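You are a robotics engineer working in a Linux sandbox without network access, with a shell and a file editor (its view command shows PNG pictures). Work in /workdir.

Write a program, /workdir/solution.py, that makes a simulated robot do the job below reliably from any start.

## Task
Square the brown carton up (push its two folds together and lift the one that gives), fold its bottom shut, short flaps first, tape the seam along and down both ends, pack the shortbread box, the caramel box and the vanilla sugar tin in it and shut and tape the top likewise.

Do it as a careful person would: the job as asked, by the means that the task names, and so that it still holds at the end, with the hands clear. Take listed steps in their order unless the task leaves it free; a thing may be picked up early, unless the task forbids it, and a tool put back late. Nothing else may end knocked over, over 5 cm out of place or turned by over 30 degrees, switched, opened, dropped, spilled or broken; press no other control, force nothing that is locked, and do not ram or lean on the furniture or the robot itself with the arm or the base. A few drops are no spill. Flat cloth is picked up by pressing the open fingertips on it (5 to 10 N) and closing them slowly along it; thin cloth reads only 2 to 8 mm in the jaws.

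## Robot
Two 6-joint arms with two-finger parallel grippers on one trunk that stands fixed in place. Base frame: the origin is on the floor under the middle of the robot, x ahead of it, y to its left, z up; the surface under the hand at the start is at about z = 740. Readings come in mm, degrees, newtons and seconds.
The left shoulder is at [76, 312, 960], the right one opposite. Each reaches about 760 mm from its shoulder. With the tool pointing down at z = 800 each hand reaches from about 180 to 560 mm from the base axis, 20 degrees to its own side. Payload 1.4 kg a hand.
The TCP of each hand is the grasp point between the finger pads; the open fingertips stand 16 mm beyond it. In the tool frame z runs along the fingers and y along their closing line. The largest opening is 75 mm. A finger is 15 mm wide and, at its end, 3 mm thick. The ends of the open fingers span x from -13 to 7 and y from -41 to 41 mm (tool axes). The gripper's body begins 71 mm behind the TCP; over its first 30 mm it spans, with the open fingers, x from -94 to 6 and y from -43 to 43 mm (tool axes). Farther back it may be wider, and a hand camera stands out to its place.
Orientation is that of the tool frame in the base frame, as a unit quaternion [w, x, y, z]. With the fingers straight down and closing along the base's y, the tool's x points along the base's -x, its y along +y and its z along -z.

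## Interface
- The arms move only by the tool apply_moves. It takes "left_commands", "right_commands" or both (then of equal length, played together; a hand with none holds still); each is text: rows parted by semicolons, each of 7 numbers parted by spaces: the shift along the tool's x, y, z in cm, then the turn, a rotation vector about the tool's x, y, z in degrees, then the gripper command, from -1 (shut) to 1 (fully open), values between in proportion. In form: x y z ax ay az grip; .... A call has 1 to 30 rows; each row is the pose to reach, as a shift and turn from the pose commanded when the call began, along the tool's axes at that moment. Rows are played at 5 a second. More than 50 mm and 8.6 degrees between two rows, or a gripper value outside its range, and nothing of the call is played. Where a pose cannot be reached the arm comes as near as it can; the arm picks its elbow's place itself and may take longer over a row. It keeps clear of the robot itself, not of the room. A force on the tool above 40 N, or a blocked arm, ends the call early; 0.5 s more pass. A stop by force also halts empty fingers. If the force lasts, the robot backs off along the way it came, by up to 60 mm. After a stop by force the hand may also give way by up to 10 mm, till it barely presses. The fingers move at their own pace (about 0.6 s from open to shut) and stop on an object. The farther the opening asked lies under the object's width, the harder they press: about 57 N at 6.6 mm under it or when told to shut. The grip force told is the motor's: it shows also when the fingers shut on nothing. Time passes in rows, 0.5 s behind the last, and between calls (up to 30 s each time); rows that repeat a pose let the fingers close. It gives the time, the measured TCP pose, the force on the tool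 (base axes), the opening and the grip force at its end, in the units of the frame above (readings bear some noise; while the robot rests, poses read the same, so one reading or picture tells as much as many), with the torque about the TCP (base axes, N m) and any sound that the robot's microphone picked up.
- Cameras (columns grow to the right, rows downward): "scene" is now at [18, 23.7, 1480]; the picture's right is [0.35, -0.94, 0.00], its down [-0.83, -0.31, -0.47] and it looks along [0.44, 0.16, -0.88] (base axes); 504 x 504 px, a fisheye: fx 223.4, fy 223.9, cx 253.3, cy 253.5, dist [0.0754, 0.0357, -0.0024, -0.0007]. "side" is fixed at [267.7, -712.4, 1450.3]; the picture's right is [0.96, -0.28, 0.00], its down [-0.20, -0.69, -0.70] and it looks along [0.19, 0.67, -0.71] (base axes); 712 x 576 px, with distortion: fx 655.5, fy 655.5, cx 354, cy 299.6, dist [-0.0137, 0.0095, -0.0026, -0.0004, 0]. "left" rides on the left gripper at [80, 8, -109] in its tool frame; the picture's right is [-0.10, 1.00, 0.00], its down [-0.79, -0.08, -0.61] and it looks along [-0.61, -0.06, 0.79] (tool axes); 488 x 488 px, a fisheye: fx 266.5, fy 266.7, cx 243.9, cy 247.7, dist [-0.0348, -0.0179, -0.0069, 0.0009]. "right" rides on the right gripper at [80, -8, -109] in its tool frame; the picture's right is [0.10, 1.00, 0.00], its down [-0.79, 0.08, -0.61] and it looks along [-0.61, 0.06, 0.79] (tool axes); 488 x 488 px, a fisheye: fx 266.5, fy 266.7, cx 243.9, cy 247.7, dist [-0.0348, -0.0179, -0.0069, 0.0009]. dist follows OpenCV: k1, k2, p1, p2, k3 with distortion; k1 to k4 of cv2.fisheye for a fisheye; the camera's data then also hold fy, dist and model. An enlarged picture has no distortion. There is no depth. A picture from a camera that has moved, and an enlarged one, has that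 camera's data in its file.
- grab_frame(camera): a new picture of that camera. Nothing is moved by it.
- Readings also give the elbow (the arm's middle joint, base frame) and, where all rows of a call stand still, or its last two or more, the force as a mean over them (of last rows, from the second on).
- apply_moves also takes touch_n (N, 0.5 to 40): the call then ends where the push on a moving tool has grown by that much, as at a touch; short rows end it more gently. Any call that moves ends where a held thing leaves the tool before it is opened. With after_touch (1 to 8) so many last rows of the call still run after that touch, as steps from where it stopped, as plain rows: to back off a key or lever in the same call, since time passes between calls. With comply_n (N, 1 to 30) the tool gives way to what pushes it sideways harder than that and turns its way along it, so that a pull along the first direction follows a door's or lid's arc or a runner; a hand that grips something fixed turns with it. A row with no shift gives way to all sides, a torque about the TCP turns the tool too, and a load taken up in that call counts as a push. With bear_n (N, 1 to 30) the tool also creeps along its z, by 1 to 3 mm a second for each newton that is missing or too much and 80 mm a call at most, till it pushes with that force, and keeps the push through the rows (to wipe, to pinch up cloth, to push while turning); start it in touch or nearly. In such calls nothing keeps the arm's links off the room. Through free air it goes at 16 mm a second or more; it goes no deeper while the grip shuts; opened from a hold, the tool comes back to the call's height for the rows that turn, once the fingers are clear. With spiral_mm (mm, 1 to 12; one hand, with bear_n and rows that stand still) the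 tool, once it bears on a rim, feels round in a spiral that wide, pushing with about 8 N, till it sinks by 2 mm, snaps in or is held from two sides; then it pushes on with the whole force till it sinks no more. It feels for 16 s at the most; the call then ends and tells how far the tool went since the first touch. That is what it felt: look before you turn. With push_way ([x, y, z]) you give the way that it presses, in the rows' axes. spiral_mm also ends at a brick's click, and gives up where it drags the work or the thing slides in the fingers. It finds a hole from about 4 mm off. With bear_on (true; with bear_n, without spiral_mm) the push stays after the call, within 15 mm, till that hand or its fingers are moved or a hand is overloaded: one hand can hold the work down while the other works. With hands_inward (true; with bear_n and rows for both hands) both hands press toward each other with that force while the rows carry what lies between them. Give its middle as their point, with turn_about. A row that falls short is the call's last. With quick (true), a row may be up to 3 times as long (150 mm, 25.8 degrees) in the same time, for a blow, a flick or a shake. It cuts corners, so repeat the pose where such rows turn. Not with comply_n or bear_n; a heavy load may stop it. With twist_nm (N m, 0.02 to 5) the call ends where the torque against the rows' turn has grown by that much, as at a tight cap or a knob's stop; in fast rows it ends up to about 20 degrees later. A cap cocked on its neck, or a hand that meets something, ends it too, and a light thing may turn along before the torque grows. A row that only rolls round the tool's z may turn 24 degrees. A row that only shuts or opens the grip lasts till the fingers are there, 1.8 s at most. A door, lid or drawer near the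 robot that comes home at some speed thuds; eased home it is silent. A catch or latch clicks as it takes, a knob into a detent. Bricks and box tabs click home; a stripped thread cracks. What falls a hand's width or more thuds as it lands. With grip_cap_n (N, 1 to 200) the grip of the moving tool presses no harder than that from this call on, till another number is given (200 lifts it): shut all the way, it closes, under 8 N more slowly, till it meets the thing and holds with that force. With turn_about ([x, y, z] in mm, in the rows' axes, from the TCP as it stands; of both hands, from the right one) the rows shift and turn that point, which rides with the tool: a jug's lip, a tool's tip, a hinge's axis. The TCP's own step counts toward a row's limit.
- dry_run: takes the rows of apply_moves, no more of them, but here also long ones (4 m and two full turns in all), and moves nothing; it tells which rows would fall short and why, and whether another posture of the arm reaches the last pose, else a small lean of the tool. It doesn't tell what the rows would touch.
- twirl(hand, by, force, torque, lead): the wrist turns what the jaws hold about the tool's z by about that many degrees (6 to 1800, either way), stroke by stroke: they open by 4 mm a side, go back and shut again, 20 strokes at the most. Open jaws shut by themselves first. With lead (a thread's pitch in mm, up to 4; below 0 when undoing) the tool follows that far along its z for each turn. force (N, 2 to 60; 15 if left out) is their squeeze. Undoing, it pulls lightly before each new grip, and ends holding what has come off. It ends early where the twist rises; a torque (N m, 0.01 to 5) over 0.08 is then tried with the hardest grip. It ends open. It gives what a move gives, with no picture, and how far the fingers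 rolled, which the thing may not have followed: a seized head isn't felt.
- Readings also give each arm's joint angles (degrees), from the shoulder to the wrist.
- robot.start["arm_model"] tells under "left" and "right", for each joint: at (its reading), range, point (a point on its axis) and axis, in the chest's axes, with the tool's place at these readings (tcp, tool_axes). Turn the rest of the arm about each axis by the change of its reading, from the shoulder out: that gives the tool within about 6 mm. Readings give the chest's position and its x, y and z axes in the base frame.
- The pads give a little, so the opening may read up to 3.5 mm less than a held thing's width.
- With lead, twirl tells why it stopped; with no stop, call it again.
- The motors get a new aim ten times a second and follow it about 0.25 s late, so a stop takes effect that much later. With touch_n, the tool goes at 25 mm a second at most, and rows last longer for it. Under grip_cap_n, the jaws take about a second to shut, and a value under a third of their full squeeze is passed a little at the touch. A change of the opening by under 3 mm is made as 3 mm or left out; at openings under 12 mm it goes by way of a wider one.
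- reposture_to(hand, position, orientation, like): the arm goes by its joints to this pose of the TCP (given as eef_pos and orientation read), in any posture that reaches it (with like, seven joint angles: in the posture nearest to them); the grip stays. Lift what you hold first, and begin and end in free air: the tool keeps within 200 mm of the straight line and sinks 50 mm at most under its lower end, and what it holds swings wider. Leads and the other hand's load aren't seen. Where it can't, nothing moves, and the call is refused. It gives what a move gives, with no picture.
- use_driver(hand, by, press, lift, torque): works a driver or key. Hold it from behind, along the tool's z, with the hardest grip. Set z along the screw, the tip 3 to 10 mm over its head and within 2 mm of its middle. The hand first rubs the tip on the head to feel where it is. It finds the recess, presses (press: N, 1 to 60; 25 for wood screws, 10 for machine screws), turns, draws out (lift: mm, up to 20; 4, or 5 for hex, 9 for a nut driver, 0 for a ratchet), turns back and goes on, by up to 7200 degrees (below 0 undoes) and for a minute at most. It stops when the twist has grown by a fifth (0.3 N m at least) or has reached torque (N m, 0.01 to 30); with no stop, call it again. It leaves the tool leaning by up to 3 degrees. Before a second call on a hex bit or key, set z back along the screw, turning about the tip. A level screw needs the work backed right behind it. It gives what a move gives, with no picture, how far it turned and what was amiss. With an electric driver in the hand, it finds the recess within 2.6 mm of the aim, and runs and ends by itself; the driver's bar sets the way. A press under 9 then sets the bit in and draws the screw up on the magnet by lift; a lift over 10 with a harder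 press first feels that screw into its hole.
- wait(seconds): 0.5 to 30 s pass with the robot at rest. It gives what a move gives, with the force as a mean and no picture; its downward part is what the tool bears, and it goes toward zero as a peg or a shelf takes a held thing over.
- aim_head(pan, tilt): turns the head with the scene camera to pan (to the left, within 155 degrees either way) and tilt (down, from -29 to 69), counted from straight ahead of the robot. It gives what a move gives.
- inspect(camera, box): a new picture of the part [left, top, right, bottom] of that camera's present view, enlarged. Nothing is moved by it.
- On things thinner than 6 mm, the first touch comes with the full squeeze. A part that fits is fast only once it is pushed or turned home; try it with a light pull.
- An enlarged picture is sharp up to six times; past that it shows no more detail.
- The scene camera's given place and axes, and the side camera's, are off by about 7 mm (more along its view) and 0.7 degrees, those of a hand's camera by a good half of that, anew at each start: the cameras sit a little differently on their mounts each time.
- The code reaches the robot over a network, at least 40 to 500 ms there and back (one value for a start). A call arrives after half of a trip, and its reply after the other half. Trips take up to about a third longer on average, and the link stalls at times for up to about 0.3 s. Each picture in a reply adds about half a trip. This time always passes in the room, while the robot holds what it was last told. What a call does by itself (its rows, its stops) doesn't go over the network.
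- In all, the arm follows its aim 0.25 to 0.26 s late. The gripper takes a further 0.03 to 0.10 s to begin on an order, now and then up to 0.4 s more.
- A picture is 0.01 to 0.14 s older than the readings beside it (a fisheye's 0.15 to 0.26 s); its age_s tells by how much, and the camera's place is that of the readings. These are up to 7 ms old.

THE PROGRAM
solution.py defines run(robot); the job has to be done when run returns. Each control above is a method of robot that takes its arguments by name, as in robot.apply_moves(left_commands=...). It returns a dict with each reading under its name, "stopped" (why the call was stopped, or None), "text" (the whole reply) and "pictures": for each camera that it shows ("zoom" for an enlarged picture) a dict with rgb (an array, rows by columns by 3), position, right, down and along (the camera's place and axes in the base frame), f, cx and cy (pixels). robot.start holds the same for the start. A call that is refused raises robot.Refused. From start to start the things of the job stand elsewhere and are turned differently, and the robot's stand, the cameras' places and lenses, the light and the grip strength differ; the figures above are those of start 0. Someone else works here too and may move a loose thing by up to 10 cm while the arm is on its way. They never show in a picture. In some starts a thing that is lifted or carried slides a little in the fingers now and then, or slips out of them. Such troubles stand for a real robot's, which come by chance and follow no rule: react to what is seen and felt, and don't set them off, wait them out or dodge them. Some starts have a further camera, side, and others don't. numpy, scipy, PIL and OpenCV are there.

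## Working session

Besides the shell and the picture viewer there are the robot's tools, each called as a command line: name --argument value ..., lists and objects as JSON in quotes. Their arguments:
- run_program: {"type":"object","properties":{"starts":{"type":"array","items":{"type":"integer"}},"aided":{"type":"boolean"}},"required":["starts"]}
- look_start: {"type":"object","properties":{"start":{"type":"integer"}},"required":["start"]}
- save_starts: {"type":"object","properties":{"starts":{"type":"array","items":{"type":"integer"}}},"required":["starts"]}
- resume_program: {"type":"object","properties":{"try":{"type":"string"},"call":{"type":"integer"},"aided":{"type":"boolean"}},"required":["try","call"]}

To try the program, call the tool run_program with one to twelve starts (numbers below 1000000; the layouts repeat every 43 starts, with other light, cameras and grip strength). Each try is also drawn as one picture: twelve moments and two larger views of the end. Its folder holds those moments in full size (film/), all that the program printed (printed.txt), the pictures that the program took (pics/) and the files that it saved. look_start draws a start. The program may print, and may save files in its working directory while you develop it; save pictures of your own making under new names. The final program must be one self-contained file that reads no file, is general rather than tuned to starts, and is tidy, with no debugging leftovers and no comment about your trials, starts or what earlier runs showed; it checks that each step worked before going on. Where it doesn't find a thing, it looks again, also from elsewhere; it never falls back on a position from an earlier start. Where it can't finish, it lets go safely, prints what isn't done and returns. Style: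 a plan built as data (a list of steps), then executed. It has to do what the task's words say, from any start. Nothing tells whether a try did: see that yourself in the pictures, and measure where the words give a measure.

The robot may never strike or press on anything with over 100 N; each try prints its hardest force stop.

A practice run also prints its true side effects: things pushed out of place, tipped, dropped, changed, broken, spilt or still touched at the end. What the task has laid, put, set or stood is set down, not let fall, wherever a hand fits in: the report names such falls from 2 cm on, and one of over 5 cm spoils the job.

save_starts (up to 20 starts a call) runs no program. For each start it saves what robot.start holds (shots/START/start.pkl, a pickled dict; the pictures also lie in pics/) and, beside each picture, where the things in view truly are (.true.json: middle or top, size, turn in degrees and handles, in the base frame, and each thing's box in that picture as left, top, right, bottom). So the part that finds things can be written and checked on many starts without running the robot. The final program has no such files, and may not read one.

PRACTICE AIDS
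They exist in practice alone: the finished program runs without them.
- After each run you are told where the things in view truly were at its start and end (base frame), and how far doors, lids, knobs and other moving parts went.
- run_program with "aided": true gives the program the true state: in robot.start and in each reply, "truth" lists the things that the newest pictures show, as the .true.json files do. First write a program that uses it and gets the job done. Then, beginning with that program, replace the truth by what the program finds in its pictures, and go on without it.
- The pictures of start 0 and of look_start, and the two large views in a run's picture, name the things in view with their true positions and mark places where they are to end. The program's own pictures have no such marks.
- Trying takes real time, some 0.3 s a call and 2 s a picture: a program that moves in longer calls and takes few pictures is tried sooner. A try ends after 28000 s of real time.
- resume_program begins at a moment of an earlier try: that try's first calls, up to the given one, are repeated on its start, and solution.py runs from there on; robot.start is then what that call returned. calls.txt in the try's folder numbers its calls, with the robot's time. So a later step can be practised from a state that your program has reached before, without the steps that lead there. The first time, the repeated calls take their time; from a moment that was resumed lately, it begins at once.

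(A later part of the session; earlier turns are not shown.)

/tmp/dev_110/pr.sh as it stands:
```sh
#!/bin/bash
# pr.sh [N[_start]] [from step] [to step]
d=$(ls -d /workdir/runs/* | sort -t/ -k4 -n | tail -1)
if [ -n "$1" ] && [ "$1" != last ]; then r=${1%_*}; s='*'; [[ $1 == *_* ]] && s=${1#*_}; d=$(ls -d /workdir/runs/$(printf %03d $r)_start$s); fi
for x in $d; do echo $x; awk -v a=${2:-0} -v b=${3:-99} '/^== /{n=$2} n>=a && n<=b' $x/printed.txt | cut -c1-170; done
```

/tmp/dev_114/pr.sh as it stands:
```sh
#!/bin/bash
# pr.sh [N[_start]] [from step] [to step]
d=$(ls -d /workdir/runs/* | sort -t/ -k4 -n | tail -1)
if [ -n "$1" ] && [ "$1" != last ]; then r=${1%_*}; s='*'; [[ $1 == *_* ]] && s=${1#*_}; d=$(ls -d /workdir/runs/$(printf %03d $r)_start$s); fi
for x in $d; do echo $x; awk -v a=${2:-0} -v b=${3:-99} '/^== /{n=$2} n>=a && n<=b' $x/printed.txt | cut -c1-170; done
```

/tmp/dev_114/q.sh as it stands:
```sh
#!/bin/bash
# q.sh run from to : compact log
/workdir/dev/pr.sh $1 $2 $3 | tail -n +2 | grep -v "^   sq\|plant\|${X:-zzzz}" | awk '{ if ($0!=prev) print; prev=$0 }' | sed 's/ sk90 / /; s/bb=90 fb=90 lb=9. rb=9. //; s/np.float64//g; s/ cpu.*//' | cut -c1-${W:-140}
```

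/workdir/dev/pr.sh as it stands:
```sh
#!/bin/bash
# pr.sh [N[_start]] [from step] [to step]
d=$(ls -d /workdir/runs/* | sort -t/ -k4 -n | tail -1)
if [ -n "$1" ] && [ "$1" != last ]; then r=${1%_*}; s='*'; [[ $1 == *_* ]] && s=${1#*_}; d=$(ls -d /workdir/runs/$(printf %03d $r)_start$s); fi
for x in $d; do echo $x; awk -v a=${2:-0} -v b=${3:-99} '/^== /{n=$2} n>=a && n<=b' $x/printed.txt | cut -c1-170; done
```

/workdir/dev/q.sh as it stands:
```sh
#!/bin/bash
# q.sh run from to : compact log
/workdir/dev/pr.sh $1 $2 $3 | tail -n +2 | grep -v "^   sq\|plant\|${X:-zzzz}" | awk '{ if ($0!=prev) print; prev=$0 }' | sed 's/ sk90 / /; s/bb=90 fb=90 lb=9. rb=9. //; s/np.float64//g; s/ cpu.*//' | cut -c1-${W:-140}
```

```bash
cd /workdir/dev; for s in 9 2 3 8; do echo "--- $s"; grep -n -A1 "TROUBLE\|!stop\|anchor\|out of reach" /workdir/runs/114_start$s/printed.txt | grep "TROUBLE\|!stop\|anchor\|out of reach" | cut -c1-170 | head -24; grep "^==" /workdir/runs/114_start$s/printed.txt | awk '{printf "%s:%s ", $2, $(NF-2)}'; echo; done
```

```text
--- 9
36:   !stop 133 stopped in row 2 (right hand): the force on the tool passed its limit 
38:   anchor right True (4 0)
64:   !stop 161 stopped in row 2 (right hand): the held thing left the tool; the comma
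69:   anchor right True (1 1)
79:   !stop 173 stopped in row 2 (right hand): the held thing left the tool; the comma
83:   !stop 174 stopped in row 1 (right hand): the held thing left the tool; the comma
88:   anchor right True (3 0)
175:TROUBLE the tape does not run along the seam and down both ends @ ['tape']
226:TROUBLE the tape does not run along the seam and down both ends @ ['tape']
260:TROUBLE the tape does not run along the seam and down both ends @ ['tape']
300:TROUBLE the tape does not run along the seam and down both ends @ ['tape']
338:TROUBLE the tape does not run along the seam and down both ends @ ['tape']
0:0 1:124 2:133 3:220 4:263 5:298 6:325 7:350 8:389 9:425 10:503 11:608 11:854 11:1068 11:1232 11:1420 
--- 2
66:   !stop 169 stopped in row 2 (right hand): the held thing left the tool; the comma
70:   !stop 170 stopped in row 2 (right hand): the held thing left the tool; the comma
75:   anchor right True (3 0)
86:   !stop 183 stopped in row 2 (right hand): the held thing left the tool; the comma
91:   anchor right True (3 0)
164:TROUBLE the carton has not rolled over @ ['lay_down']
181:   anchor left False (25 7)
183:TROUBLE out of the left arm's reach @ ['pack', 'relay', 'pick', 'hover', 'travel']
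192:TROUBLE out of the left arm's reach @ ['pack', 'relay', 'pick', 'hover', 'travel']
201:TROUBLE out of the left arm's reach @ ['pack', 'relay', 'pick', 'hover', 'travel']
209:   anchor left False (25 7)
211:TROUBLE out of the left arm's reach @ ['pack', 'relay', 'pick', 'hover', 'travel']
219:   anchor left False (33 8)
221:TROUBLE out of the left arm's reach @ ['pack', 'relay', 'pick', 'hover', 'travel']
0:0 1:129 2:138 3:246 4:295 5:337 6:368 7:396 8:434 9:476 10:528 11:578 12:774 12:859 13:900 14:900 14:924 14:946 14:968 14:990 
--- 3
57:   !stop 151 stopped in row 1 (right hand): the held thing left the tool; the comma
62:   anchor right True (3 0)
72:   !stop 163 stopped in row 2 (right hand): the held thing left the tool; the comma
76:   !stop 164 stopped in row 2 (right hand): the held thing left the tool; the comma
81:   anchor right True (1 1)
251:   !stop 445 stopped in row 23 (right hand): the force on the tool passed its limit
253:TROUBLE a move was stopped: stopped in row 23 (right hand): the force on the tool passed its limit at 40 N (the readings are from after the stop); the commanded pose 
255:   anchor right True (52 5)
0:0 1:128 2:136 3:196 4:241 5:274 6:300 7:327 8:366 9:404 10:477 11:529 12:707 13:765 14:797 15:872 16:950 17:1034 18:1058 19:1083 20:1120 21:1158 21:1188 22:1235 23:1284 24:1440 25:1468 
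--- 8
56:   !stop 150 stopped in row 2 (right hand): the held thing left the tool; the comma
62:   anchor right True (4 1)
72:   !stop 163 stopped in row 2 (right hand): the held thing left the tool; the comma
76:   !stop 164 stopped in row 2 (right hand): the held thing left the tool; the comma
81:   anchor right True (2 1)
246:   !stop 437 stopped in row 24 (right hand): the force on the tool passed its limit
248:TROUBLE a move was stopped: stopped in row 24 (right hand): the force on the tool passed its limit at 41 N (the readings are from after the stop); the commanded pose 
250:   anchor right True (48 4)
0:0 1:123 2:131 3:191 4:236 5:269 6:295 7:322 8:361 9:398 10:447 11:496 12:672 13:730 14:761 15:835 16:917 17:989 18:1012 19:1037 20:1074 21:1109 21:1137 22:1186 23:1234 24:1412 25:1439 
```

```bash
cd /workdir/dev; X="plan taping" ./q.sh 114_9 4 11 | head -90 | cut -c1-135
```

```text
== 4 stand it bottom up [0] call 126 t 263
  plan sealing_place [360.0 -230.0 916.5 | x -0.64 0.77 0.00]
  plan raising ('1', ([415.0 -210.0 916.5 | x -0.09 1.00 0.00], 'right', (1, 30, -30.0), 50, 12))
  see carton (376 -157 5) sc 0.44 lying err (-2.1 0.8 -0.4)
   !stop 133 stopped in row 2 (right hand): the force on the tool passed its limit 
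        L(292 389 982) F(0 -0 0) R(491 -227 983) F(1 -1 0) o30.4 <> c(337 -190 866) y-92 t90 bb=-9 lw=84 
   anchor right True (4 0)
  see carton (412 -200 89) sc 0.35 sk82  err (-1.4 -0.4 1.3)
   flaps (0, 0, 2, -10) 82
== 5 fold the bottom's left short flap [0] call 137 t 298
  plan folding ('13', ('right', 15, -15, 22))
  see carton (411 -200 89) sc 0.35 sk82  err (-2.1 -0.4 1.3)
folded  R(422 -146 875) F(0 -0 4) <> c(333 -202 866) y-94 t90 bb=-9 lb=133 lw=87 
  see carton (412 -191 87) sc 0.32 sk86  err (-2.4 0.4 1.3)
   rest (82, 0, 2, -10) 86.0
 <> c(338 -182 866) y-94 t90 bb=-9 lb=72 lw=87 
== 6 fold the bottom's right short flap [0] call 146 t 325
  plan folding ('15', ('right', 0, 15, 22))
  see carton (412 -192 87) sc 0.37 sk86  err (-2.4 -0.2 1.3)
folded  R(424 -262 888) F(1 -4 6) <> c(341 -170 866) y-95 t90 bb=-9 lb=83 rb=134 lw=87 
  see carton (417 -177 86) sc 0.30 sk86  err (-2.7 0.2 0.4)
   rest (82, 0, 76, -10) 86.0
 <> c(343 -168 866) y-95 t90 bb=-9 lb=72 rb=73 lw=87 
== 7 pinch the bottom's left short flap level [0] call 155 t 350
  plan crimping ('10', ('right', 1, 20, 15))
  see carton (417 -177 86) sc 0.37 sk86  err (-2.7 0.9 1.0)
level   R(406 -73 913) F(0 0 2) <> c(343 -168 866) y-95 t90 bb=-9 lb=94 rb=73 lw=87 
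deep    R(402 -78 878) F(-1 -1 2) o55.9 <> c(342 -161 866) y-95 t90 bb=-9 lb=127 rb=73 lw=87 
   d 38 gf 2        R(401 -78 876) F(0 0 2) o38.2 <> c(342 -165 866) y-95 t90 bb=-9 lb=138 rb=73 lw=87 
   !stop 161 stopped in row 2 (right hand): the held thing left the tool; the comma
        L(292 389 982) F(-1 -1 1) R(401 -77 875) F(0 0 1) o23.4 <> c(343 -172 866) y-94 t90 bb=-9 lb=153 rb=73 lw=87 
   ! 161 stopped in row 2 (right hand): the held thing left the tool; the commanded pose is now the measured one
   d 41 gf 3        R(401 -77 875) F(0 0 1) o23.4 <> c(343 -172 866) y-94 t90 bb=-9 lb=153 rb=73 lw=87 
   d 41 gf 3        R(401 -77 876) F(0 -0 0) o23.4 <> c(343 -172 866) y-94 t90 bb=-9 lb=153 rb=73 lw=87 
   anchor right True (1 1)
  see carton (419 -166 85) sc 0.35 sk86  err (-3.1 1.5 1.8)
   rest (85, 0, 76, -10) 86.0
 <> c(346 -155 866) y-97 t90 bb=-9 lb=99 rb=73 lw=87 
== 8 pinch the bottom's right short flap level [0] call 168 t 389
  plan crimping ('11', ('right', -1, 10, 15))
  see carton (419 -167 84) sc 0.34 sk86  err (-3.1 0.9 1.3)
level   R(392 -271 914) F(0 2 2) <> c(346 -155 866) y-97 t90 bb=-9 lb=93 rb=91 lw=88 
deep    R(391 -267 883) F(-0 1 2) o55.9 <> c(344 -161 866) y-97 t90 bb=-9 lb=93 rb=128 lw=88 
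   !stop 173 stopped in row 2 (right hand): the held thing left the tool; the comma
        L(292 389 982) F(-0 0 -1) R(391 -267 881) F(0 -0 1) o34.6 <> c(342 -164 866) y-95 t90 bb=-9 lb=92 rb=137 lw=89 
   ! 173 stopped in row 2 (right hand): the held thing left the tool; the commanded pose is now the measured one
   d 34 gf 2        R(391 -267 881) F(0 -0 1) o34.6 <> c(342 -164 866) y-95 t90 bb=-9 lb=92 rb=137 lw=89 
   !stop 174 stopped in row 1 (right hand): the held thing left the tool; the comma
        L(292 389 982) F(0 0 0) R(391 -268 881) F(1 0 -1) o20.3 <> c(341 -159 866) y-95 t90 bb=-9 lb=92 rb=153 lw=89 
   ! 174 stopped in row 1 (right hand): the held thing left the tool; the commanded pose is now the measured one
   d 36 gf 3        R(391 -268 881) F(1 0 -1) o20.3 <> c(341 -159 866) y-95 t90 bb=-9 lb=92 rb=153 lw=89 
   d 35 gf 3        R(391 -268 881) F(0 -0 0) o20.3 <> c(341 -159 866) y-95 t90 bb=-9 lb=92 rb=153 lw=89 
   anchor right True (3 0)
  see carton (413 -174 88) sc 0.25 sk86  err (-2.5 0.0 1.0)
   rest (85, 0, 103, -10) 86.0
 <> c(339 -169 866) y-93 t90 bb=-9 lb=92 rb=93 lw=89 
== 9 fold the bottom's near long flap [0] call 181 t 425
  plan sealing_place [360.0 -230.0 916.5 | x -0.64 0.77 0.00]
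  plan pulling ('15', 64.0, ['left'])
  see carton (413 -175 90) sc 0.29 sk86  err (-3.1 -0.6 3.2)
  see carton (366 -230 130) sc 0.27 sk86  err (-1.3 1.5 -0.1)
  plan folding ('15', ('right', 0, 45, 22))
  plan folding ('15', ('right', 60, 0, 22))
  plan folding ('15', ('right', 0, 45, 22))
  see carton (368 -233 130) sc 0.28 sk86  err (1.4 -1.2 0.2)
folded  R(363 -287 918) F(-4 0 18) <> c(313 -274 866) y-50 t90 bb=-9 fb=90 lb=92 rb=93 bt=6 ft=-4 lw=88 
  see carton (383 -225 132) sc 0.31 sk86  err (0.3 -1.1 -0.1)
   rest (85, 52, 103, -10) 86.0
 <> c(324 -273 866) y-48 t90 bb=-9 fb=53 lb=92 rb=93 lw=87 
== 10 fold the bottom's far long flap [0] call 199 t 503
  plan folding ('11', ('right', 45, 0, 22))
  see carton (383 -225 132) sc 0.33 sk86  err (0.3 -1.1 -0.1)
folded  R(391 -192 915) F(1 -0 13) <> c(287 -313 866) y-44 t90 bb=48 fb=53 lb=92 rb=92 bt=-2 ft=4 lw=87 
  see carton (338 -269 134) sc 0.20 (retry -0.12) sk88  err (0.5 -1.3 -0.2)
   rest (85, 52, 103, 32) 88.0
 <> c(280 -320 866) y-46 t90 bb=30 fb=53 lb=92 rb=92 ft=2 lw=87 
  plan folding ('15', ('right', 45, 0, 22))
  see carton (338 -269 134) sc 0.35 sk88  err (0.5 -1.3 -0.2)
folded  R(345 -231 917) F(1 1 14) <> c(265 -333 866) y-44 t90 bb=90 fb=53 lb=92 rb=92 ft=7 lw=88 
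  see carton (320 -286 135) sc 0.34 sk88  err (0.2 -1.4 -0.5)
   rest (85, 52, 103, 54) 88.0
 <> c(263 -338 866) y-44 t90 bb=53 fb=53 lb=92 rb=92 ft=2 lw=87 
== 11 tape the bottom along and down both ends [0] call 220 t 608
  plan sealing_place [360.0 -230.0 916.5 | x -0.64 0.77 0.00]
  plan towing ('15', 64.0, ['right'])
  see carton (320 -286 135) sc 0.40 sk88  err (0.2 -1.4 -0.5)
   tow lag ['(7 9 0)']
tow     R(353 -237 919) F(-2 -4 9) o63.7 <> c(294 -292 868) y-46 t92 bb=90 fb=89 lb=92 rb=92 bt=18 lw=87 
   tow lag ['(2 4 0)']
tow     R(358 -232 921) F(-2 -4 9) o63.7 <> c(297 -288 873) y-46 t94 bt=17 lw=87 
```

```bash
cd /workdir/dev; sed -n 243,268p /workdir/runs/114_start3/printed.txt | cut -c1-200; sed -n 240,262p /workdir/runs/114_start8/printed.txt | cut -c1-200; sed -n 444,448p /workdir/runs/114_start3/calls.txt
```

```text
   rest (82, 2, 85, -6) 90
 <> c(503 -114 792) y-53 t90 bb=90 fb=90 lb=90 rb=90 ft=-7 lt=80 rt=80 lw=87 
== 21 fold the top's near long flap [0] call 440 t 1158 cpu 60
  plan taping ('10', (5, (50, 0), (0, 60, -55)))
  plan folding ('11', ('right', 0, 30, 22))
  plan folding ('15', ('right', 60, 15, 22))
  plan folding ('11', ('right', 0, 30, 22))
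  see carton (444 -165 128) sc 0.38 sk90  err (0.3 -1.3 1.2)
   !stop 445 stopped in row 23 (right hand): the force on the tool passed its limit
        L(201 559 982) F(-0 0 0) R(405 -251 913) F(-0 3 7) <> c(508 -115 792) y-51 t90 bb=90 fb=90 lb=90 rb=90 bt=4 ft=-7 lt=80 rt=80 lw=90 
TROUBLE a move was stopped: stopped in row 23 (right hand): the force on the tool passed its limit at 40 N (the readings are from after the stop); the commanded pose is now the measured one @ ['fold',
 <> c(508 -115 792) y-51 t90 bb=90 fb=90 lb=90 rb=90 bt=4 ft=-7 lt=80 rt=80 lw=90 
   anchor right True (52 5)
  see carton (450 -164 129) sc 0.34 sk90  err (1.5 -1.3 0.5)
== 21 fold the top's near long flap [1] call 455 t 1188 cpu 62
  plan taping ('8', (5, (50, 0), (0, 60, -55)))
  plan folding ('12', ('right', 0, 30, 22))
  plan folding ('15', ('right', 60, 15, 22))
  plan folding ('12', ('right', 0, 30, 22))
  see carton (450 -164 129) sc 0.36 sk90  err (1.5 -0.7 -0.0)
folded  R(446 -215 842) F(-1 1 15) <> c(510 -113 792) y-51 t90 bb=90 fb=90 lb=90 rb=90 bt=90 ft=-7 lt=90 rt=90 lw=90 
  see carton (450 -160 130) sc 0.32 sk90  err (-0.9 1.3 0.2)
   rest (82, 52, 85, -6) 90
 <> c(510 -113 792) y-51 t90 bb=90 fb=90 lb=90 rb=90 bt=53 ft=-7 lt=87 rt=87 lw=90 
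== 22 fold the top's far long flap [0] call 464 t 1235 cpu 63
  plan taping ('9', (5, (50, 0), (0, 60, -55)))
== 21 fold the top's near long flap [0] call 432 t 1109 cpu 58
  plan taping ('10', (15, (50, 0), (180, 60, -55)))
  plan folding ('12', ('right', 15, 30, 22))
  plan folding ('15', ('right', 60, 15, 22))
  plan folding ('12', ('right', 15, 30, 22))
  see carton (455 -160 127) sc 0.36 sk90  err (2.3 -1.3 -0.1)
   !stop 437 stopped in row 24 (right hand): the force on the tool passed its limit
        L(199 561 980) F(-1 -0 -1) R(414 -250 912) F(-4 0 8) <> c(517 -110 792) y-52 t90 bb=90 fb=90 lb=90 rb=90 bt=6 ft=-6 lt=80 rt=80 lw=90 
TROUBLE a move was stopped: stopped in row 24 (right hand): the force on the tool passed its limit at 41 N (the readings are from after the stop); the commanded pose is now the measured one @ ['fold',
 <> c(517 -110 792) y-52 t90 bb=90 fb=90 lb=90 rb=90 bt=6 ft=-6 lt=80 rt=80 lw=90 
   anchor right True (48 4)
  see carton (460 -156 128) sc 0.27 sk90  err (3.2 -1.0 0.1)
== 21 fold the top's near long flap [1] call 447 t 1137 cpu 60
  plan taping ('10', (15, (50, 0), (180, 60, -55)))
  plan folding ('12', ('right', 15, 30, 22))
  plan folding ('15', ('right', 60, 15, 22))
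  plan folding ('12', ('right', 15, 30, 22))
  see carton (460 -157 128) sc 0.31 sk90  err (3.2 -2.4 0.3)
folded  R(460 -208 842) F(-1 1 15) <> c(530 -100 792) y-51 t90 bb=90 fb=90 lb=90 rb=90 bt=90 ft=-6 lt=90 rt=90 lw=90 
  see carton (469 -147 129) sc 0.37 sk90  err (-1.4 0.6 0.1)
   rest (85, 56, 85, -4) 90
 <> c(531 -100 792) y-51 t90 bb=90 fb=90 lb=90 rb=90 bt=53 ft=-6 lt=87 rt=87 lw=90 
== 22 fold the top's far long flap [0] call 456 t 1186 cpu 61
444 1166.6 s apply_moves
445 1172.0 s apply_moves
446 1174.2 s apply_moves
447 1175.7 s apply_moves
448 1178.0 s apply_moves
```

```bash
cd /workdir/dev; X="plan taping" ./q.sh 114_9 11 12 | sed -n 8,62p | cut -c1-135; grep -n "orange" /workdir/runs/114_start*/printed.txt | cut -d/ -f4- | sed 's/printed.txt//' | tr '\n' ' '; ls /workdir/runs/114_start9/pics/*.png | xargs -n1 basename | sed -n '75,125p' | tr '\n' ' '
```

```text
tow     R(358 -232 921) F(-2 -4 9) o63.7 <> c(297 -288 873) y-46 t94 bt=17 lw=87 
  see carton (336 -257 133) sc 0.40 sk88  err (0.4 -1.3 -0.1)
  plan sealing_place [360.0 -230.0 916.5 | x -0.64 0.77 0.00]
  plan towing ('8', 64.0, ['right'])
  see carton (336 -257 133) sc 0.38 sk88  err (0.4 -1.9 -0.3)
   tow lag ['(3 6 0)']
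tow     R(354 -233 917) F(-3 -3 8) o63.7 <> c(294 -285 867) y-48 t92 bb=89 fb=89 lb=92 rb=92 bt=18 lw=87 
   tow lag ['(1 2 0)']
tow     R(357 -229 918) F(-3 -4 10) o63.7 <> c(296 -282 870) y-48 t93 bb=89 fb=90 lb=92 rb=92 bt=18 lw=87 
  see carton (342 -248 131) sc 0.43 sk88  err (0.6 -0.9 -0.1)
  see tape gun (410 -548 -7) sc 0.60  err (-4.3 5.1 -0.4)
  plan parking ('12', ([415.4 -567.2 778.0 | x 0.92 0.39 0.00],))
  see tape gun (417 -553 -7) sc 0.60  err (3.2 -0.3 -0.1)
    grip 0.18 moved (21 10)
  see tape gun (407 -565 23) sc 0.70  err (-5.7 3.7 -0.9)
  see tape gun (411 -570 23) sc 0.70  err (-1.6 -0.9 -0.6)
  see carton (341 -249 131) sc 0.43 sk88  err (-0.0 -1.5 -0.6)
hold    L(291 -187 918) F(-0 1 15) o24.7
 <> c(279 -297 866) y-48 t90 bt=8 lw=87 
   at (80 -3 1)
    grip 0.75 moved (1 1)
   roll (-123, -5, 105, 5, 0) rr roller(-120 4 -10) slant 107 F(-8 1 -4)
   roll (-55, 16, 80, 1, 7) rr roller(-47 1 15) slant 82 F(-2 2 4)
    grip 0.72 moved (0 0)
   roll (95, 16, 38, 1, 7) rrrrrrrr roller(100 -1 13) slant 39 F(-1 0 2)
    grip 0.74 moved (1 0)
   roll (123, 6, 38, 0, 2)  roller(129 -1 -0) slant 39 F(-1 -0 -2)
   roll (123, -8, 38, -7, 0) r roller(59 37 19) slant 24 F(-0 -1 -4)
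   roll (123, -58, 38, -7, 1)  roller(33 48 10) slant 12 F(1 -1 3)
   ! 288 heard: rip, snap
   roll (123, -8, 38, -9, 0) rs roller(45 47 32) slant 20 F(1 1 -4)
   roll (123, -58, 38, -9, 1)  roller(24 59 10) slant 11 F(1 1 1)
   roll (123, -58, 57, -5, 0)  roller(14 38 4) slant 33 F(1 1 8)
   roll (123, -58, 68, -5, 0) r roller(44 -3 3) slant 54 F(-0 1 6)
   ! 292 heard: rip, snap
   roll (160, 40, 55, 0, 0) rs roller(159 -1 39) slant 55 F(-0 -0 -5)
    grip 0.75 moved (2 2)
  see carton (357 -279 141) sc 0.36 sk88  err (-1.1 -1.3 -0.2)
   orange [0.22, 0.17, 0.16]
TROUBLE the tape does not run along the seam and down both ends @ ['tape']
 <> c(308 -336 866) y-38 t90 bt=7 lw=87 
  see carton (357 -279 141) sc 0.36 sk88  err (-1.1 -1.3 -0.2)
== 11 tape the bottom along and down both ends [1] call 311 t 854
   orange [0.19, 0.17, 0.14]
  plan sealing_place [360.0 -230.0 916.5 | x -0.64 0.77 0.00]
  plan towing ('9', 0, ['left', 'right'])
  see carton (352 -273 141) sc 0.49 sk88  err (-6.6 4.9 -0.8)
  plan towing ('8', 0, ['left', 'right'])
  see carton (356 -275 142) sc 0.43 sk88  err (-2.6 3.0 0.3)
   tow lag ['(1 7 0)', '(-16 9 0)']
tow     L(331 -134 913) F(-2 -3 5) R(390 -328 921) F(1 -2 5) <> c(314 -299 866) y-45 t92 bt=18 lw=87 
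   tow lag ['(-1 1 0)', '(-8 0 0)']
tow     L(333 -127 913) F(1 -5 6) R(381 -320 921) F(1 -2 4) <> c(310 -293 866) y-47 t91 bt=18 lw=87 
   tow lag ['(-1 -0 0)', '(-2 -1 0)']
tow     L(332 -127 913) F(-1 -1 5) R(375 -318 921) F(2 -2 4) <> c(307 -291 866) y-48 t91 bt=18 lw=87 
114_start2/:144:   orange [0.5, 1.12, 0.48] 114_start2/:145:   orange [0.57, 1.23, 0.57] 114_start2/:146:   orange [0.61, 0.3, 0.27] 114_start3/:139:   orange [0.39, 0.59, 0.33] 114_start3/:140:   orange [0.63, 1.41, 0.56] 114_start3/:141:   orange [0.2, 0.92, 0.2] 114_start3/:302:   orange [0.42, 0.66, 0.37] 114_start3/:303:   orange [0.61, 1.36, 0.51] 114_start3/:304:   orange [0.22, 0.85, 0.21] 114_start8/:132:   orange [0.32, 0.6, 0.31] 114_start8/:133:   orange [0.5, 1.22, 0.46] 114_start8/:134:   orange [0.11, 0.84, 0.1] 114_start8/:301:   orange [0.3, 0.66, 0.31] 114_start8/:302:   orange [0.52, 1.21, 0.54] 114_start8/:303:   orange [0.14, 0.91, 0.14] 114_start9/:174:   orange [0.22, 0.17, 0.16] 114_start9/:179:   orange [0.19, 0.17, 0.14] 114_start9/:225:   orange [0.24, 0.18, 0.18] 114_start9/:230:   orange [0.24, 0.17, 0.19] 114_start9/:259:   orange [0.23, 0.09, 0.16] 114_start9/:264:   orange [0.21, 0.08, 0.17] 114_start9/:299:   orange [0.24, 0.1, 0.18] 114_start9/:304:   orange [0.24, 0.1, 0.17] 114_start9/:337:   orange [0.24, 0.17, 0.19] 317_right.png 325_right.png 331_right.png 346_right.png 353_zoom.png 360_zoom.png 363_zoom.png 366_zoom.png 375_zoom.png 378_zoom.png 385_zoom.png 386_zoom.png 389_right.png 398_zoom.png 404_right.png 412_right.png 418_right.png 430_right.png 436_zoom.png 443_zoom.png 444_zoom.png 447_right.png 456_zoom.png 462_right.png 469_right.png 476_right.png 490_right.png 496_zoom.png 504_zoom.png 507_zoom.png 516_zoom.png 517_zoom.png 520_right.png 529_zoom.png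 535_right.png 542_right.png 549_right.png 560_right.png 566_zoom.png 573_zoom.png 576_zoom.png 584_zoom.png 585_zoom.png 588_right.png 595_zoom.png 601_right.png 609_right.png 615_right.png 626_right.png 632_zoom.png 640_zoom.png 
```

```bash
cd /workdir/dev; ./sheet.py 114_9 353,436,496,566,632,640 3 500; cp /tmp/a.png /tmp/b.png; X="plan \|grip\|tow\|see tape" ./q.sh 114_9 11 12 | sed -n 30,110p | grep "roll\|==\|hold\|TROUBLE" | cut -c1-100
```

```text
/workdir/runs/114_start9 6 (1500, 1000)
hold    L(296 -172 918) F(-1 2 17) o25.2
   roll (-123, -5, 105, 5, 0) rr roller(-121 3 -10) slant 106 F(-4 -0 -6)
   roll (-55, 16, 80, 1, 7) rrr roller(-44 3 14) slant 82 F(-1 0 4)
   roll (95, 16, 38, 1, 7) rrrrrrrr roller(100 -2 13) slant 39 F(-1 1 3)
   roll (123, 6, 38, 0, 2)  roller(129 -1 0) slant 40 F(1 -0 -3)
   roll (123, -8, 38, -7, 0) r roller(110 9 -6) slant 35 F(9 1 -3)
   roll (123, -58, 38, -7, 1) r roller(110 10 -56) slant 35 F(7 1 -2)
   roll (123, -58, 57, -5, 0) s roller(113 4 -56) slant 54 F(6 1 -4)
   roll (160, 40, 55, 0, 0)  roller(158 0 39) slant 55 F(-1 -1 -5)
TROUBLE the tape does not run along the seam and down both ends @ ['tape']
== 11 tape the bottom along and down both ends [2] call 390 t 1068
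hold    L(310 -178 918) F(-2 2 18) o25.0
   roll (-123, -5, 105, 5, 0) rr roller(-117 3 -8) slant 107 F(-7 0 -3)
   roll (-55, 16, 80, 1, 7) rrr roller(-43 1 14) slant 82 F(-2 -0 3)
   roll (95, 16, 38, 1, 7) rrrrrrrr roller(101 -4 14) slant 39 F(-1 -0 1)
   roll (123, 6, 38, 0, 2)  roller(129 -1 -1) slant 39 F(1 0 -2)
   roll (123, -8, 38, -7, 0) r roller(64 39 22) slant 25 F(0 0 -3)
   roll (123, -58, 38, -7, 1) s roller(35 56 13) slant 15 F(1 1 3)
   roll (123, -8, 38, -9, 0) rs roller(43 57 40) slant 19 F(-0 1 -4)
   roll (123, -58, 38, -9, 1)  roller(27 65 13) slant 13 F(0 1 1)
   roll (123, -58, 57, -5, 0)  roller(23 35 10) slant 38 F(-0 0 7)
   roll (123, -58, 68, -5, 0) r roller(47 -20 11) slant 55 F(1 -0 3)
   roll (160, 40, 55, 0, 0) rr roller(158 -2 40) slant 55 F(-1 0 -5)
TROUBLE the tape does not run along the seam and down both ends @ ['tape']
== 11 tape the bottom along and down both ends [3] call 448 t 1232
hold    L(317 -182 918) F(-3 5 16) o24.2
   roll (-123, -5, 105, 5, 0) rr roller(-122 4 -12) slant 106 F(-6 -0 -5)
   roll (-55, 16, 80, 1, 7) rr roller(-47 1 15) slant 82 F(-2 -0 4)
   roll (95, 16, 38, 1, 7) rrrrrrrr roller(99 -1 13) slant 39 F(-2 -0 3)
   roll (123, 6, 38, 0, 2)  roller(127 -1 1) slant 39 F(-0 -1 -4)
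   roll (123, -8, 38, -7, 0) r roller(109 11 -5) slant 35 F(6 1 -3)
   roll (123, -58, 38, -7, 1) r roller(109 12 -58) slant 35 F(6 -1 -4)
   roll (123, -58, 57, -5, 0) s roller(111 3 -55) slant 54 F(6 1 -4)
   roll (160, 40, 55, 0, 0)  roller(157 -0 40) slant 55 F(-1 1 -6)
TROUBLE the tape does not run along the seam and down both ends @ ['tape']
== 11 tape the bottom along and down both ends [4] call 515 t 1420
hold    L(302 -162 918) F(-1 2 17) o24.7
   roll (-123, -5, 105, 5, 0) r roller(-121 4 -10) slant 106 F(-7 0 -5)
   roll (-55, 16, 80, 1, 7) rrr roller(-45 2 15) slant 82 F(-0 -1 4)
   roll (95, 16, 38, 1, 7) rrrrrrr roller(99 -1 13) slant 39 F(-1 -1 2)
```

View /tmp/b.png

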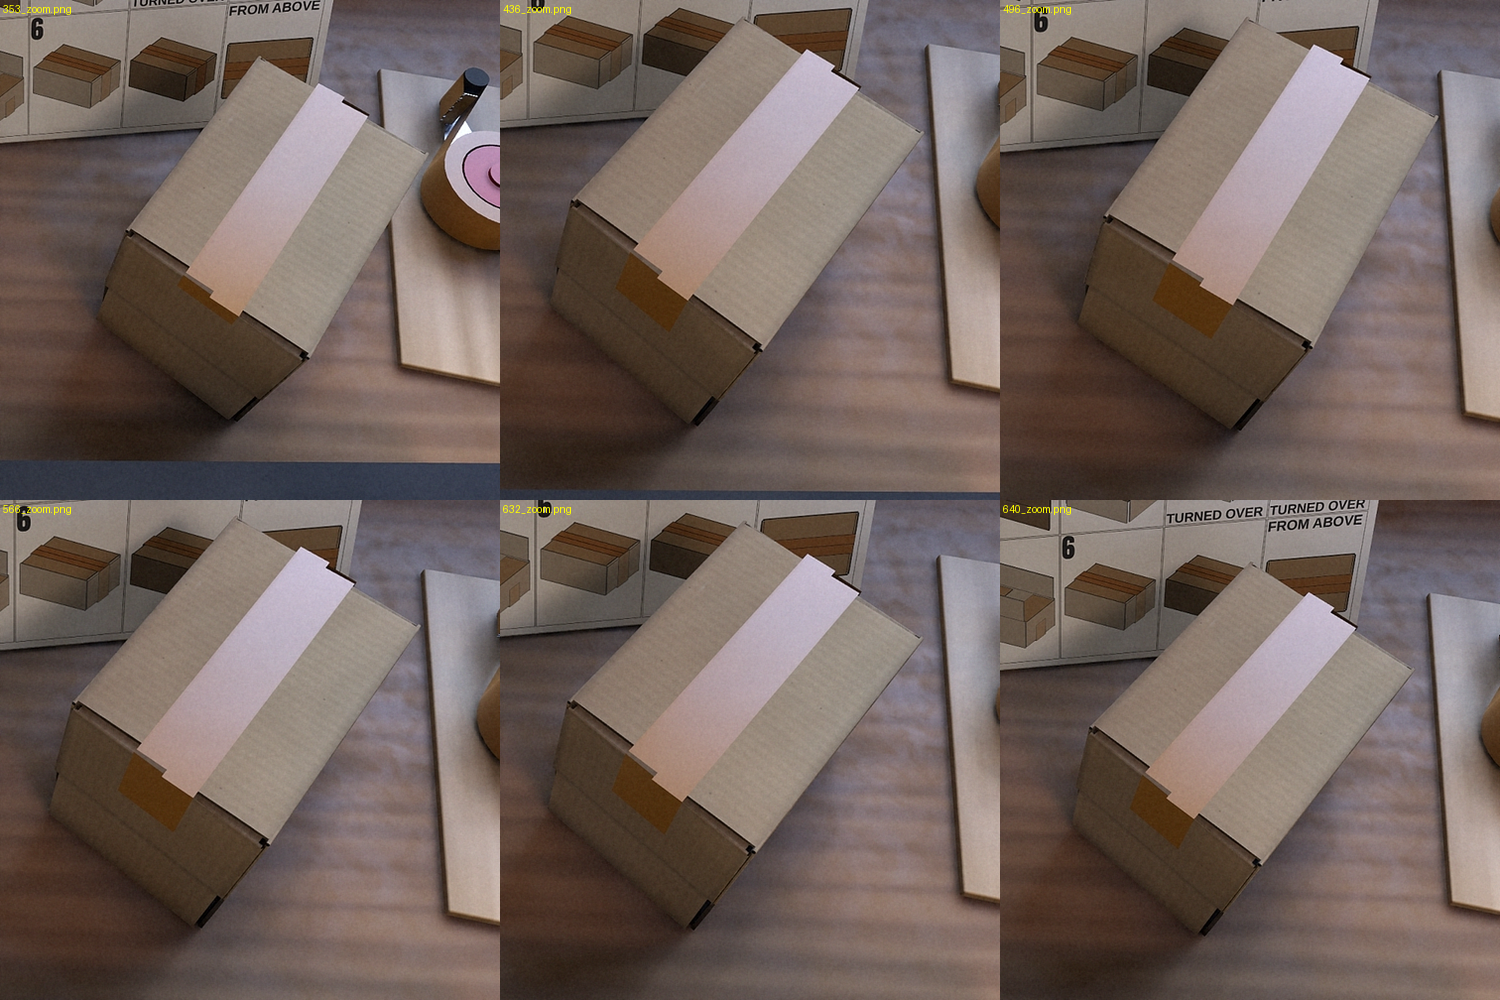

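```bash
cd /workdir/dev; sed -n 140,183p /workdir/runs/114_start2/printed.txt | cut -c1-150; ./q.sh 114_3 19 20 | cut -c1-140;  ls /workdir/runs/114_start2/pics/*.png | xargs -n1 basename | sed -n '64,100p' | tr '\n' ' '
```

```text
   roll (123, -58, 57, -5, 0) s roller(112 2 -54) slant 55 F(5 1 -3)
   roll (160, 40, 55, 0, 0)  roller(158 -2 40) slant 55 F(-1 1 -5)
    grip 0.79 moved (0 1)
  see carton (447 -147 143) sc 0.25 sk86  err (-1.3 7.8 3.2)
   orange [0.5, 1.12, 0.48]
   orange [0.57, 1.23, 0.57]
   orange [0.61, 0.3, 0.27]
== 12 roll it on to its side [0] call 284 t 774 cpu 48
  plan clamping ('-50', {'right': (0, 45, 30)})
  plan towing ('9', 0, ['left', 'right'])
  see carton (455 -152 143) sc 0.37 sk86  err (1.2 0.5 0.2)
  plan towing ('9', 0, ['left', 'right'])
  see carton (453 -151 143) sc 0.43 sk86  err (-0.9 1.2 0.2)
   tow lag ['(9 8 0)', '(-12 6 -0)']
tow     L(431 -56 912) F(-4 3 6) R(440 -262 918) F(4 1 4) <> c(376 -207 866) y-60 t90 bb=90 fb=90 lb=91 rb=91 lw=87 
   tow lag ['(-0 -1 0)', '(2 2 -0)']
tow     L(440 -47 909) F(-2 2 4) R(426 -258 919) F(4 -0 4) <> c(369 -200 866) y-65 t90 bb=90 fb=90 lb=91 rb=91 lw=87 
  see carton (439 -176 113) sc 0.25 sk86  err (-0.5 -5.3 -2.0)
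  plan clamping ('11', {'right': (30, 45, 60), 'left': (0, 45, 30)})
  plan packing_place [475.0 -190.0 844.0 | x -0.36 0.93 0.00]
  plan rolling ('12', ([420.0 -170.0 740.0 | x 0.98 0.21 0.00], 65))
  plan clamping ('12', {'right': (30, 35, 75), 'left': (0, 45, 45)})
  see carton (440 -176 113) sc 0.23 sk86  err (0.1 -5.3 -2.0)
  see carton (397 -165 102) sc 0.33 sk86  err (-47.7 -3.8 0.1)
TROUBLE the carton has not rolled over @ ['lay_down']
 <> c(444 -158 895) y-78 t180 bb=90 fb=90 lb=90 rb=90 lw=87 
  see carton (397 -165 102) sc 0.29 sk86  err (-47.1 -3.8 0.1)
== 12 roll it on to its side [1] call 312 t 859 cpu 63
  plan clamping ('12', {'right': (0, 45, 30), 'left': (0, 45, 30)})
  plan packing_place [475.0 -190.0 844.0 | x -0.36 0.93 0.00]
  plan rolling ('12', ([420.0 -170.0 740.0 | x 0.98 0.21 0.00], 65))
  plan clamping ('12', {'right': (30, 35, 75), 'left': (0, 45, 45)})
  see carton (397 -165 102) sc 0.28 sk86  err (-47.7 -3.8 0.1)
  see carton (434 -165 101) sc 0.25 sk90  err (-1.8 0.1 2.4)
== 13 stand it on its bottom [0] call 320 t 900 cpu 77
   flaps (0, 0, 4, 4) 90
== 14 pack the shortbread box [0] call 320 t 900 cpu 77
  goods short [np.float64(0.73)] (533 67 769 85) (535 68 769 85)
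  plan relaying ('7', ([265.0 -120.0 760.0 | x -0.17 0.98 0.00], 1))
  plan relaying ('8', ([265.0 -105.0 760.0 | x -0.17 0.98 0.00], 1))
   picking 6 (-1, 0, 0, 0)
   anchor left False (25 7)
   refind 0.79 top 0.92 (547 65 85) (535 68 769 85)
TROUBLE out of the left arm's reach @ ['pack', 'relay', 'pick', 'hover', 'travel']
== 19 pinch the top's left short flap level [0] call 416 t 1083
  plan crimping ('15', ('right', 1, 10, 15))
  see carton (449 -168 128) sc 0.29  err (1.9 -1.0 0.1)
level   R(366 -95 843) F(0 0 2) <> c(506 -117 792) y-52 t90 ft=-7 lt=88 rt=67 lw=87 
deep    R(368 -98 814) F(1 0 4) o56.2 <> c(506 -117 792) y-52 t90 ft=-7 lt=131 rt=67 lw=87 
   d 30 gf 16        R(370 -102 811) F(0 -0 3) o33.9 <> c(502 -114 792) y-53 t90 ft=-7 lt=132 rt=66 lw=87 
   d 33 gf 15        R(370 -102 811) F(-1 -1 4) o33.9 <> c(502 -114 792) y-53 t90 ft=-7 lt=132 rt=66 lw=87 
   d 33 gf 15        R(370 -102 811) F(-1 -0 4) o33.9 <> c(502 -114 792) y-53 t90 ft=-7 lt=132 rt=66 lw=87 
  see carton (444 -164 127) sc 0.25  err (1.4 -1.9 0.3)
   rest (82, 2, 68, -6) 90
 <> c(502 -113 792) y-53 t90 ft=-7 lt=80 rt=66 lw=87 
== 20 pinch the top's right short flap level [0] call 428 t 1120
  plan crimping ('15', ('right', -1, 10, 15))
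  see carton (443 -163 129) sc 0.28  err (0.7 -1.2 1.4)
level   R(492 -257 841) F(1 1 1) <> c(502 -113 792) y-53 t90 ft=-7 lt=80 rt=90 lw=87 
deep    R(490 -255 810) F(1 0 3) o56.2 <> c(502 -113 792) y-53 t90 ft=-7 lt=80 rt=127 lw=87 
   d 34 gf 15        R(488 -254 807) F(1 0 3) o38.2 <> c(503 -114 792) y-53 t90 ft=-7 lt=80 rt=132 lw=87 
   d 37 gf 15        R(488 -254 807) F(1 0 4) o38.2 <> c(503 -114 792) y-53 t90 ft=-7 lt=80 rt=132 lw=87 
   d 37 gf 15        R(488 -254 807) F(0 -1 4) o38.2 <> c(503 -114 792) y-53 t90 ft=-7 lt=80 rt=132 lw=87 
  see carton (445 -165 128) sc 0.31  err (1.6 -1.3 0.4)
   rest (82, 2, 85, -6) 90
 <> c(503 -114 792) y-53 t90 ft=-7 lt=80 rt=80 lw=87 
263_right.png 270_zoom.png 273_right.png 283_zoom.png 286_zoom.png 292_right.png 300_right.png 307_right.png 319_right.png 325_zoom.png 328_right.png 330_side.png 331_zoom.png 334_zoom.png 338_zoom.png 345_zoom.png 348_zoom.png 354_zoom.png 361_zoom.png 365_zoom.png 370_zoom.png 371_scene.png 372_zoom.png 376_left.png 383_zoom.png 384_scene.png 385_zoom.png 388_left.png 395_zoom.png 396_scene.png 397_zoom.png 400_left.png 407_zoom.png 408_scene.png 409_zoom.png 413_left.png 419_zoom.png 
```

```bash
cd /workdir/dev; ./sheet.py 114_2 325,328,354,365,376,372 3 500; cat see.py
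```

```text
/workdir/runs/114_start2 6 (1500, 1000)


# ---------------------------------------------------------------- fitting shapes to pictures

def outline(corner, u, v, pitch=6.0):
    """Points along a rectangle's rim, each with its direction."""
    return np.vstack([line(corner, corner + u, pitch), line(corner + v, corner + u + v, pitch),
                      line(corner, corner + v, pitch), line(corner + u, corner + u + v, pitch)])


def line(a, b, pitch=6.0):
    a, b = vec(*a), vec(*b)
    n = max(2, int(np.linalg.norm(b - a) / pitch))
    return np.hstack([a + (np.arange(n)[:, None] + 0.5) / n * (b - a), np.tile(unit(b - a), (n, 1))])


def ring(centre, radius, pitch=5.0):
    t = np.arange(0, 2 * math.pi, pitch / radius)
    spokes = np.column_stack([np.cos(t), np.sin(t), 0 * t])
    return np.hstack([vec(*centre) + radius * spokes, np.cross(Z, spokes)])


def block(half, centre=(0, 0, 0)):
    """The six faces of a box, each as a corner and two sides."""
    sides = np.diag(2.0 * vec(*half))
    low = vec(*centre) - half
    return [(low + far * sides[i], sides[i - 1], sides[i - 2]) for i in range(3) for far in (0, 1)]


def unhidden(points, eye, panels):
    """Which points an eye sees past opaque rectangles."""
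    seen = np.ones(len(points), bool)
    for corner, u, v in panels:
        normal = unit(np.cross(u, v))
        own, far = (points - corner) @ normal, (eye - corner) @ normal
        hit = points + (eye - points) * (own / (own - far + 1e-9))[:, None] - corner
        a, b = hit @ u / (u @ u), hit @ v / (v @ v)
        seen &= ~((own * far < 0) & (np.abs(own) > 0.5) & (a > 0) & (a < 1) & (b > 0) & (b < 1))
    return seen


class Shape:
    """Edges to look for and the panels that may hide them, in the thing's own frame; plain panels show no other edges."""

    def __init__(self, panels=(), wire=None, plain=False):
        self.panels, self.plain = list(panels), plain
        wire = np.vstack([outline(*panel) for panel in self.panels]) if wire is None else wire
        self.wire = wire[np.unique(np.round(wire[:, :3] / 2), axis=0, return_index=True)[1]]

    def seen_from(self, eye):
        return self.wire[unhidden(self.wire[:, :3], eye, self.panels)]


def placed(panels, frame):
    return [(frame.at(corner), frame.R @ u, frame.R @ v) for corner, u, v in panels]


class Edges:
    """How clearly a picture shows an edge of each direction at each pixel, from 0 to 1."""

    BINS = 16

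    def __init__(self, view):
        self.view = view
        r, g, b = cv2.split(np.log(view.rgb.astype(np.float32) + 10))
        layers = [cv2.GaussianBlur((r + g + b) / 3, (0, 0), 0.9)]
        layers += [cv2.GaussianBlur(c, (0, 0), 1.2) for c in (1.5 * (r - g), 0.8 * (g - b))]
        du, dv = (np.stack([cv2.Sobel(c, cv2.CV_32F, *d) for c in layers]) for d in ((1, 0), (0, 1)))
        along = [np.linalg.norm(du * math.cos(t) + dv * math.sin(t), axis=0)
                 for t in np.arange(self.BINS) * math.pi / self.BINS]
        grain = np.median(along[0])
        self.sharp = []
        for k in range(self.BINS):
            edge = np.maximum(along[k - self.BINS // 2] - along[k] - 0.5 * grain, 0)
            edge = np.maximum(edge - 0.7 * cv2.GaussianBlur(edge, (0, 0), 3), 0)
            self.sharp.append(edge / (edge + 2.5 * grain))
        self.maps, self.strong = {0: np.array(self.sharp)}, np.max(self.sharp, axis=0) > 0.55

    def spread(self, pixels):
        if pixels not in self.maps:
            disc = cv2.getStructuringElement(cv2.MORPH_ELLIPSE, (2 * pixels + 1,) * 2)
            self.maps[pixels] = np.array([cv2.GaussianBlur(cv2.dilate(cv2.blur(m, (2, 2)), disc), (0, 0), pixels / 2)
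                                          for m in self.sharp])
        return self.maps[pixels]

    def at(self, points, directions, slack=0.0):
        """The mean strength of the edges at those points that can be seen, or within a slack of them."""
        view = self.view
        uv = view.project(points)
        d = view.project(points + directions) - uv
        bins = np.round(np.arctan2(d[..., 1], d[..., 0]) * self.BINS / math.pi) % self.BINS
        pixels = int(round(slack * view.f[0] / np.linalg.norm(points.reshape(-1, 3).mean(0) - view.pose.p)))
        strength = ndimage.map_coordinates(self.spread(pixels), [bins, uv[..., 1], uv[..., 0]], order=int(pixels < 2))
        clear = ndimage.map_coordinates(view.clear, [uv[..., 1], uv[..., 0]], order=0)
        return np.sum(strength * clear, -1) / np.maximum(np.sum(clear, -1), 0.4 * clear.shape[-1] + 1e-9)

    def score(self, wire, frames, slack=0.0):
        """The same for a wire that is put at each row of x, y, z and yaw."""
        scores = []
        for part in np.array_split(frames, 1 + len(frames) * len(wire) // 300000):
            R = Rotation.from_rotvec(np.radians(part[:, 3:]) * Z).as_matrix().transpose(0, 2, 1)
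            scores.append(self.at(wire[:, :3] @ R + part[:, None, :3], wire[:, 3:] @ R, slack))
        return np.concatenate(scores)

    def stray(self, panels):
        """The share of some panels' faces on which the picture has strong edges, away from the panels' rims."""
        view = self.view
        faces = np.zeros_like(view.clear)
        for corner, u, v in panels:
            cv2.fillConvexPoly(faces, view.project(corner + np.array([0 * u, u, u + v, v])).astype(int), 1)
        rims = np.vstack([outline(*panel, 4) for panel in panels])[:, :3]
        radius = round(5 * view.f[0] / np.linalg.norm(rims.mean(0) - view.pose.p))
        for u, v in view.project(rims[unhidden(rims, view.pose.p, panels)]):
            cv2.circle(faces, (int(u), int(v)), radius, 0, -1)
        seen = faces & cv2.erode(view.clear, np.ones((5 * radius + 1,) * 2, np.uint8))
        return np.sum(seen & self.strong) / max(seen.sum(), 0.4 * faces.sum(), 1)


def lattice(shift, shift_step, swing, swing_step):
    steps = [np.arange(-int(span / step + 0.5), int(span / step + 0.5) + 1) * step
             for span, step in ((shift, shift_step), (shift, shift_step), (0, 1), (swing, swing_step))]
    return np.stack(np.meshgrid(*steps), -1).reshape(-1, 4)


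def fit(edges, shape, guess, shift, swing, step=6.0):
    """The level pose near a guess at which a shape's edges match a picture best, and how well."""
    def wire_at(row):
        return shape.seen_from(flat_pose(*row).local(edges.view.pose.p))

    per_mm = math.degrees(1 / np.percentile(np.linalg.norm(shape.wire[:, :2], axis=1), 80))
    rows = vec(*guess.p, guess.yaw) + lattice(shift, step, swing, step * per_mm)
    wire = wire_at(vec(*guess.p, guess.yaw))
    scores = edges.score(wire[::1 + len(wire) // 90], rows, 0.6 * step)
    results = []
    while len(results) < 6 and scores.max() > 0:
        row = rows[scores.argmax()]
        scores[np.max(np.abs(rows - row) / (1, 1, 1, per_mm), axis=1) < 2.1 * step] = 0
        for fine in (step / 2, step / 4, 0.6):
            near = row + lattice(2 * fine, fine, 2 * fine * per_mm, fine * per_mm)
            found = edges.score(wire_at(row), near, 0.6 * fine * (fine > 2))
            row = near[found.argmax()]
        pose = flat_pose(*row)
        results.append((found.max() - (2 * edges.stray(placed(shape.panels, pose)) if shape.plain else 0), pose))
    return max(results, key=lambda result: result[0] - 0.04 * guess.gap(result[1])[1] / swing, default=(0.0, guess))
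```

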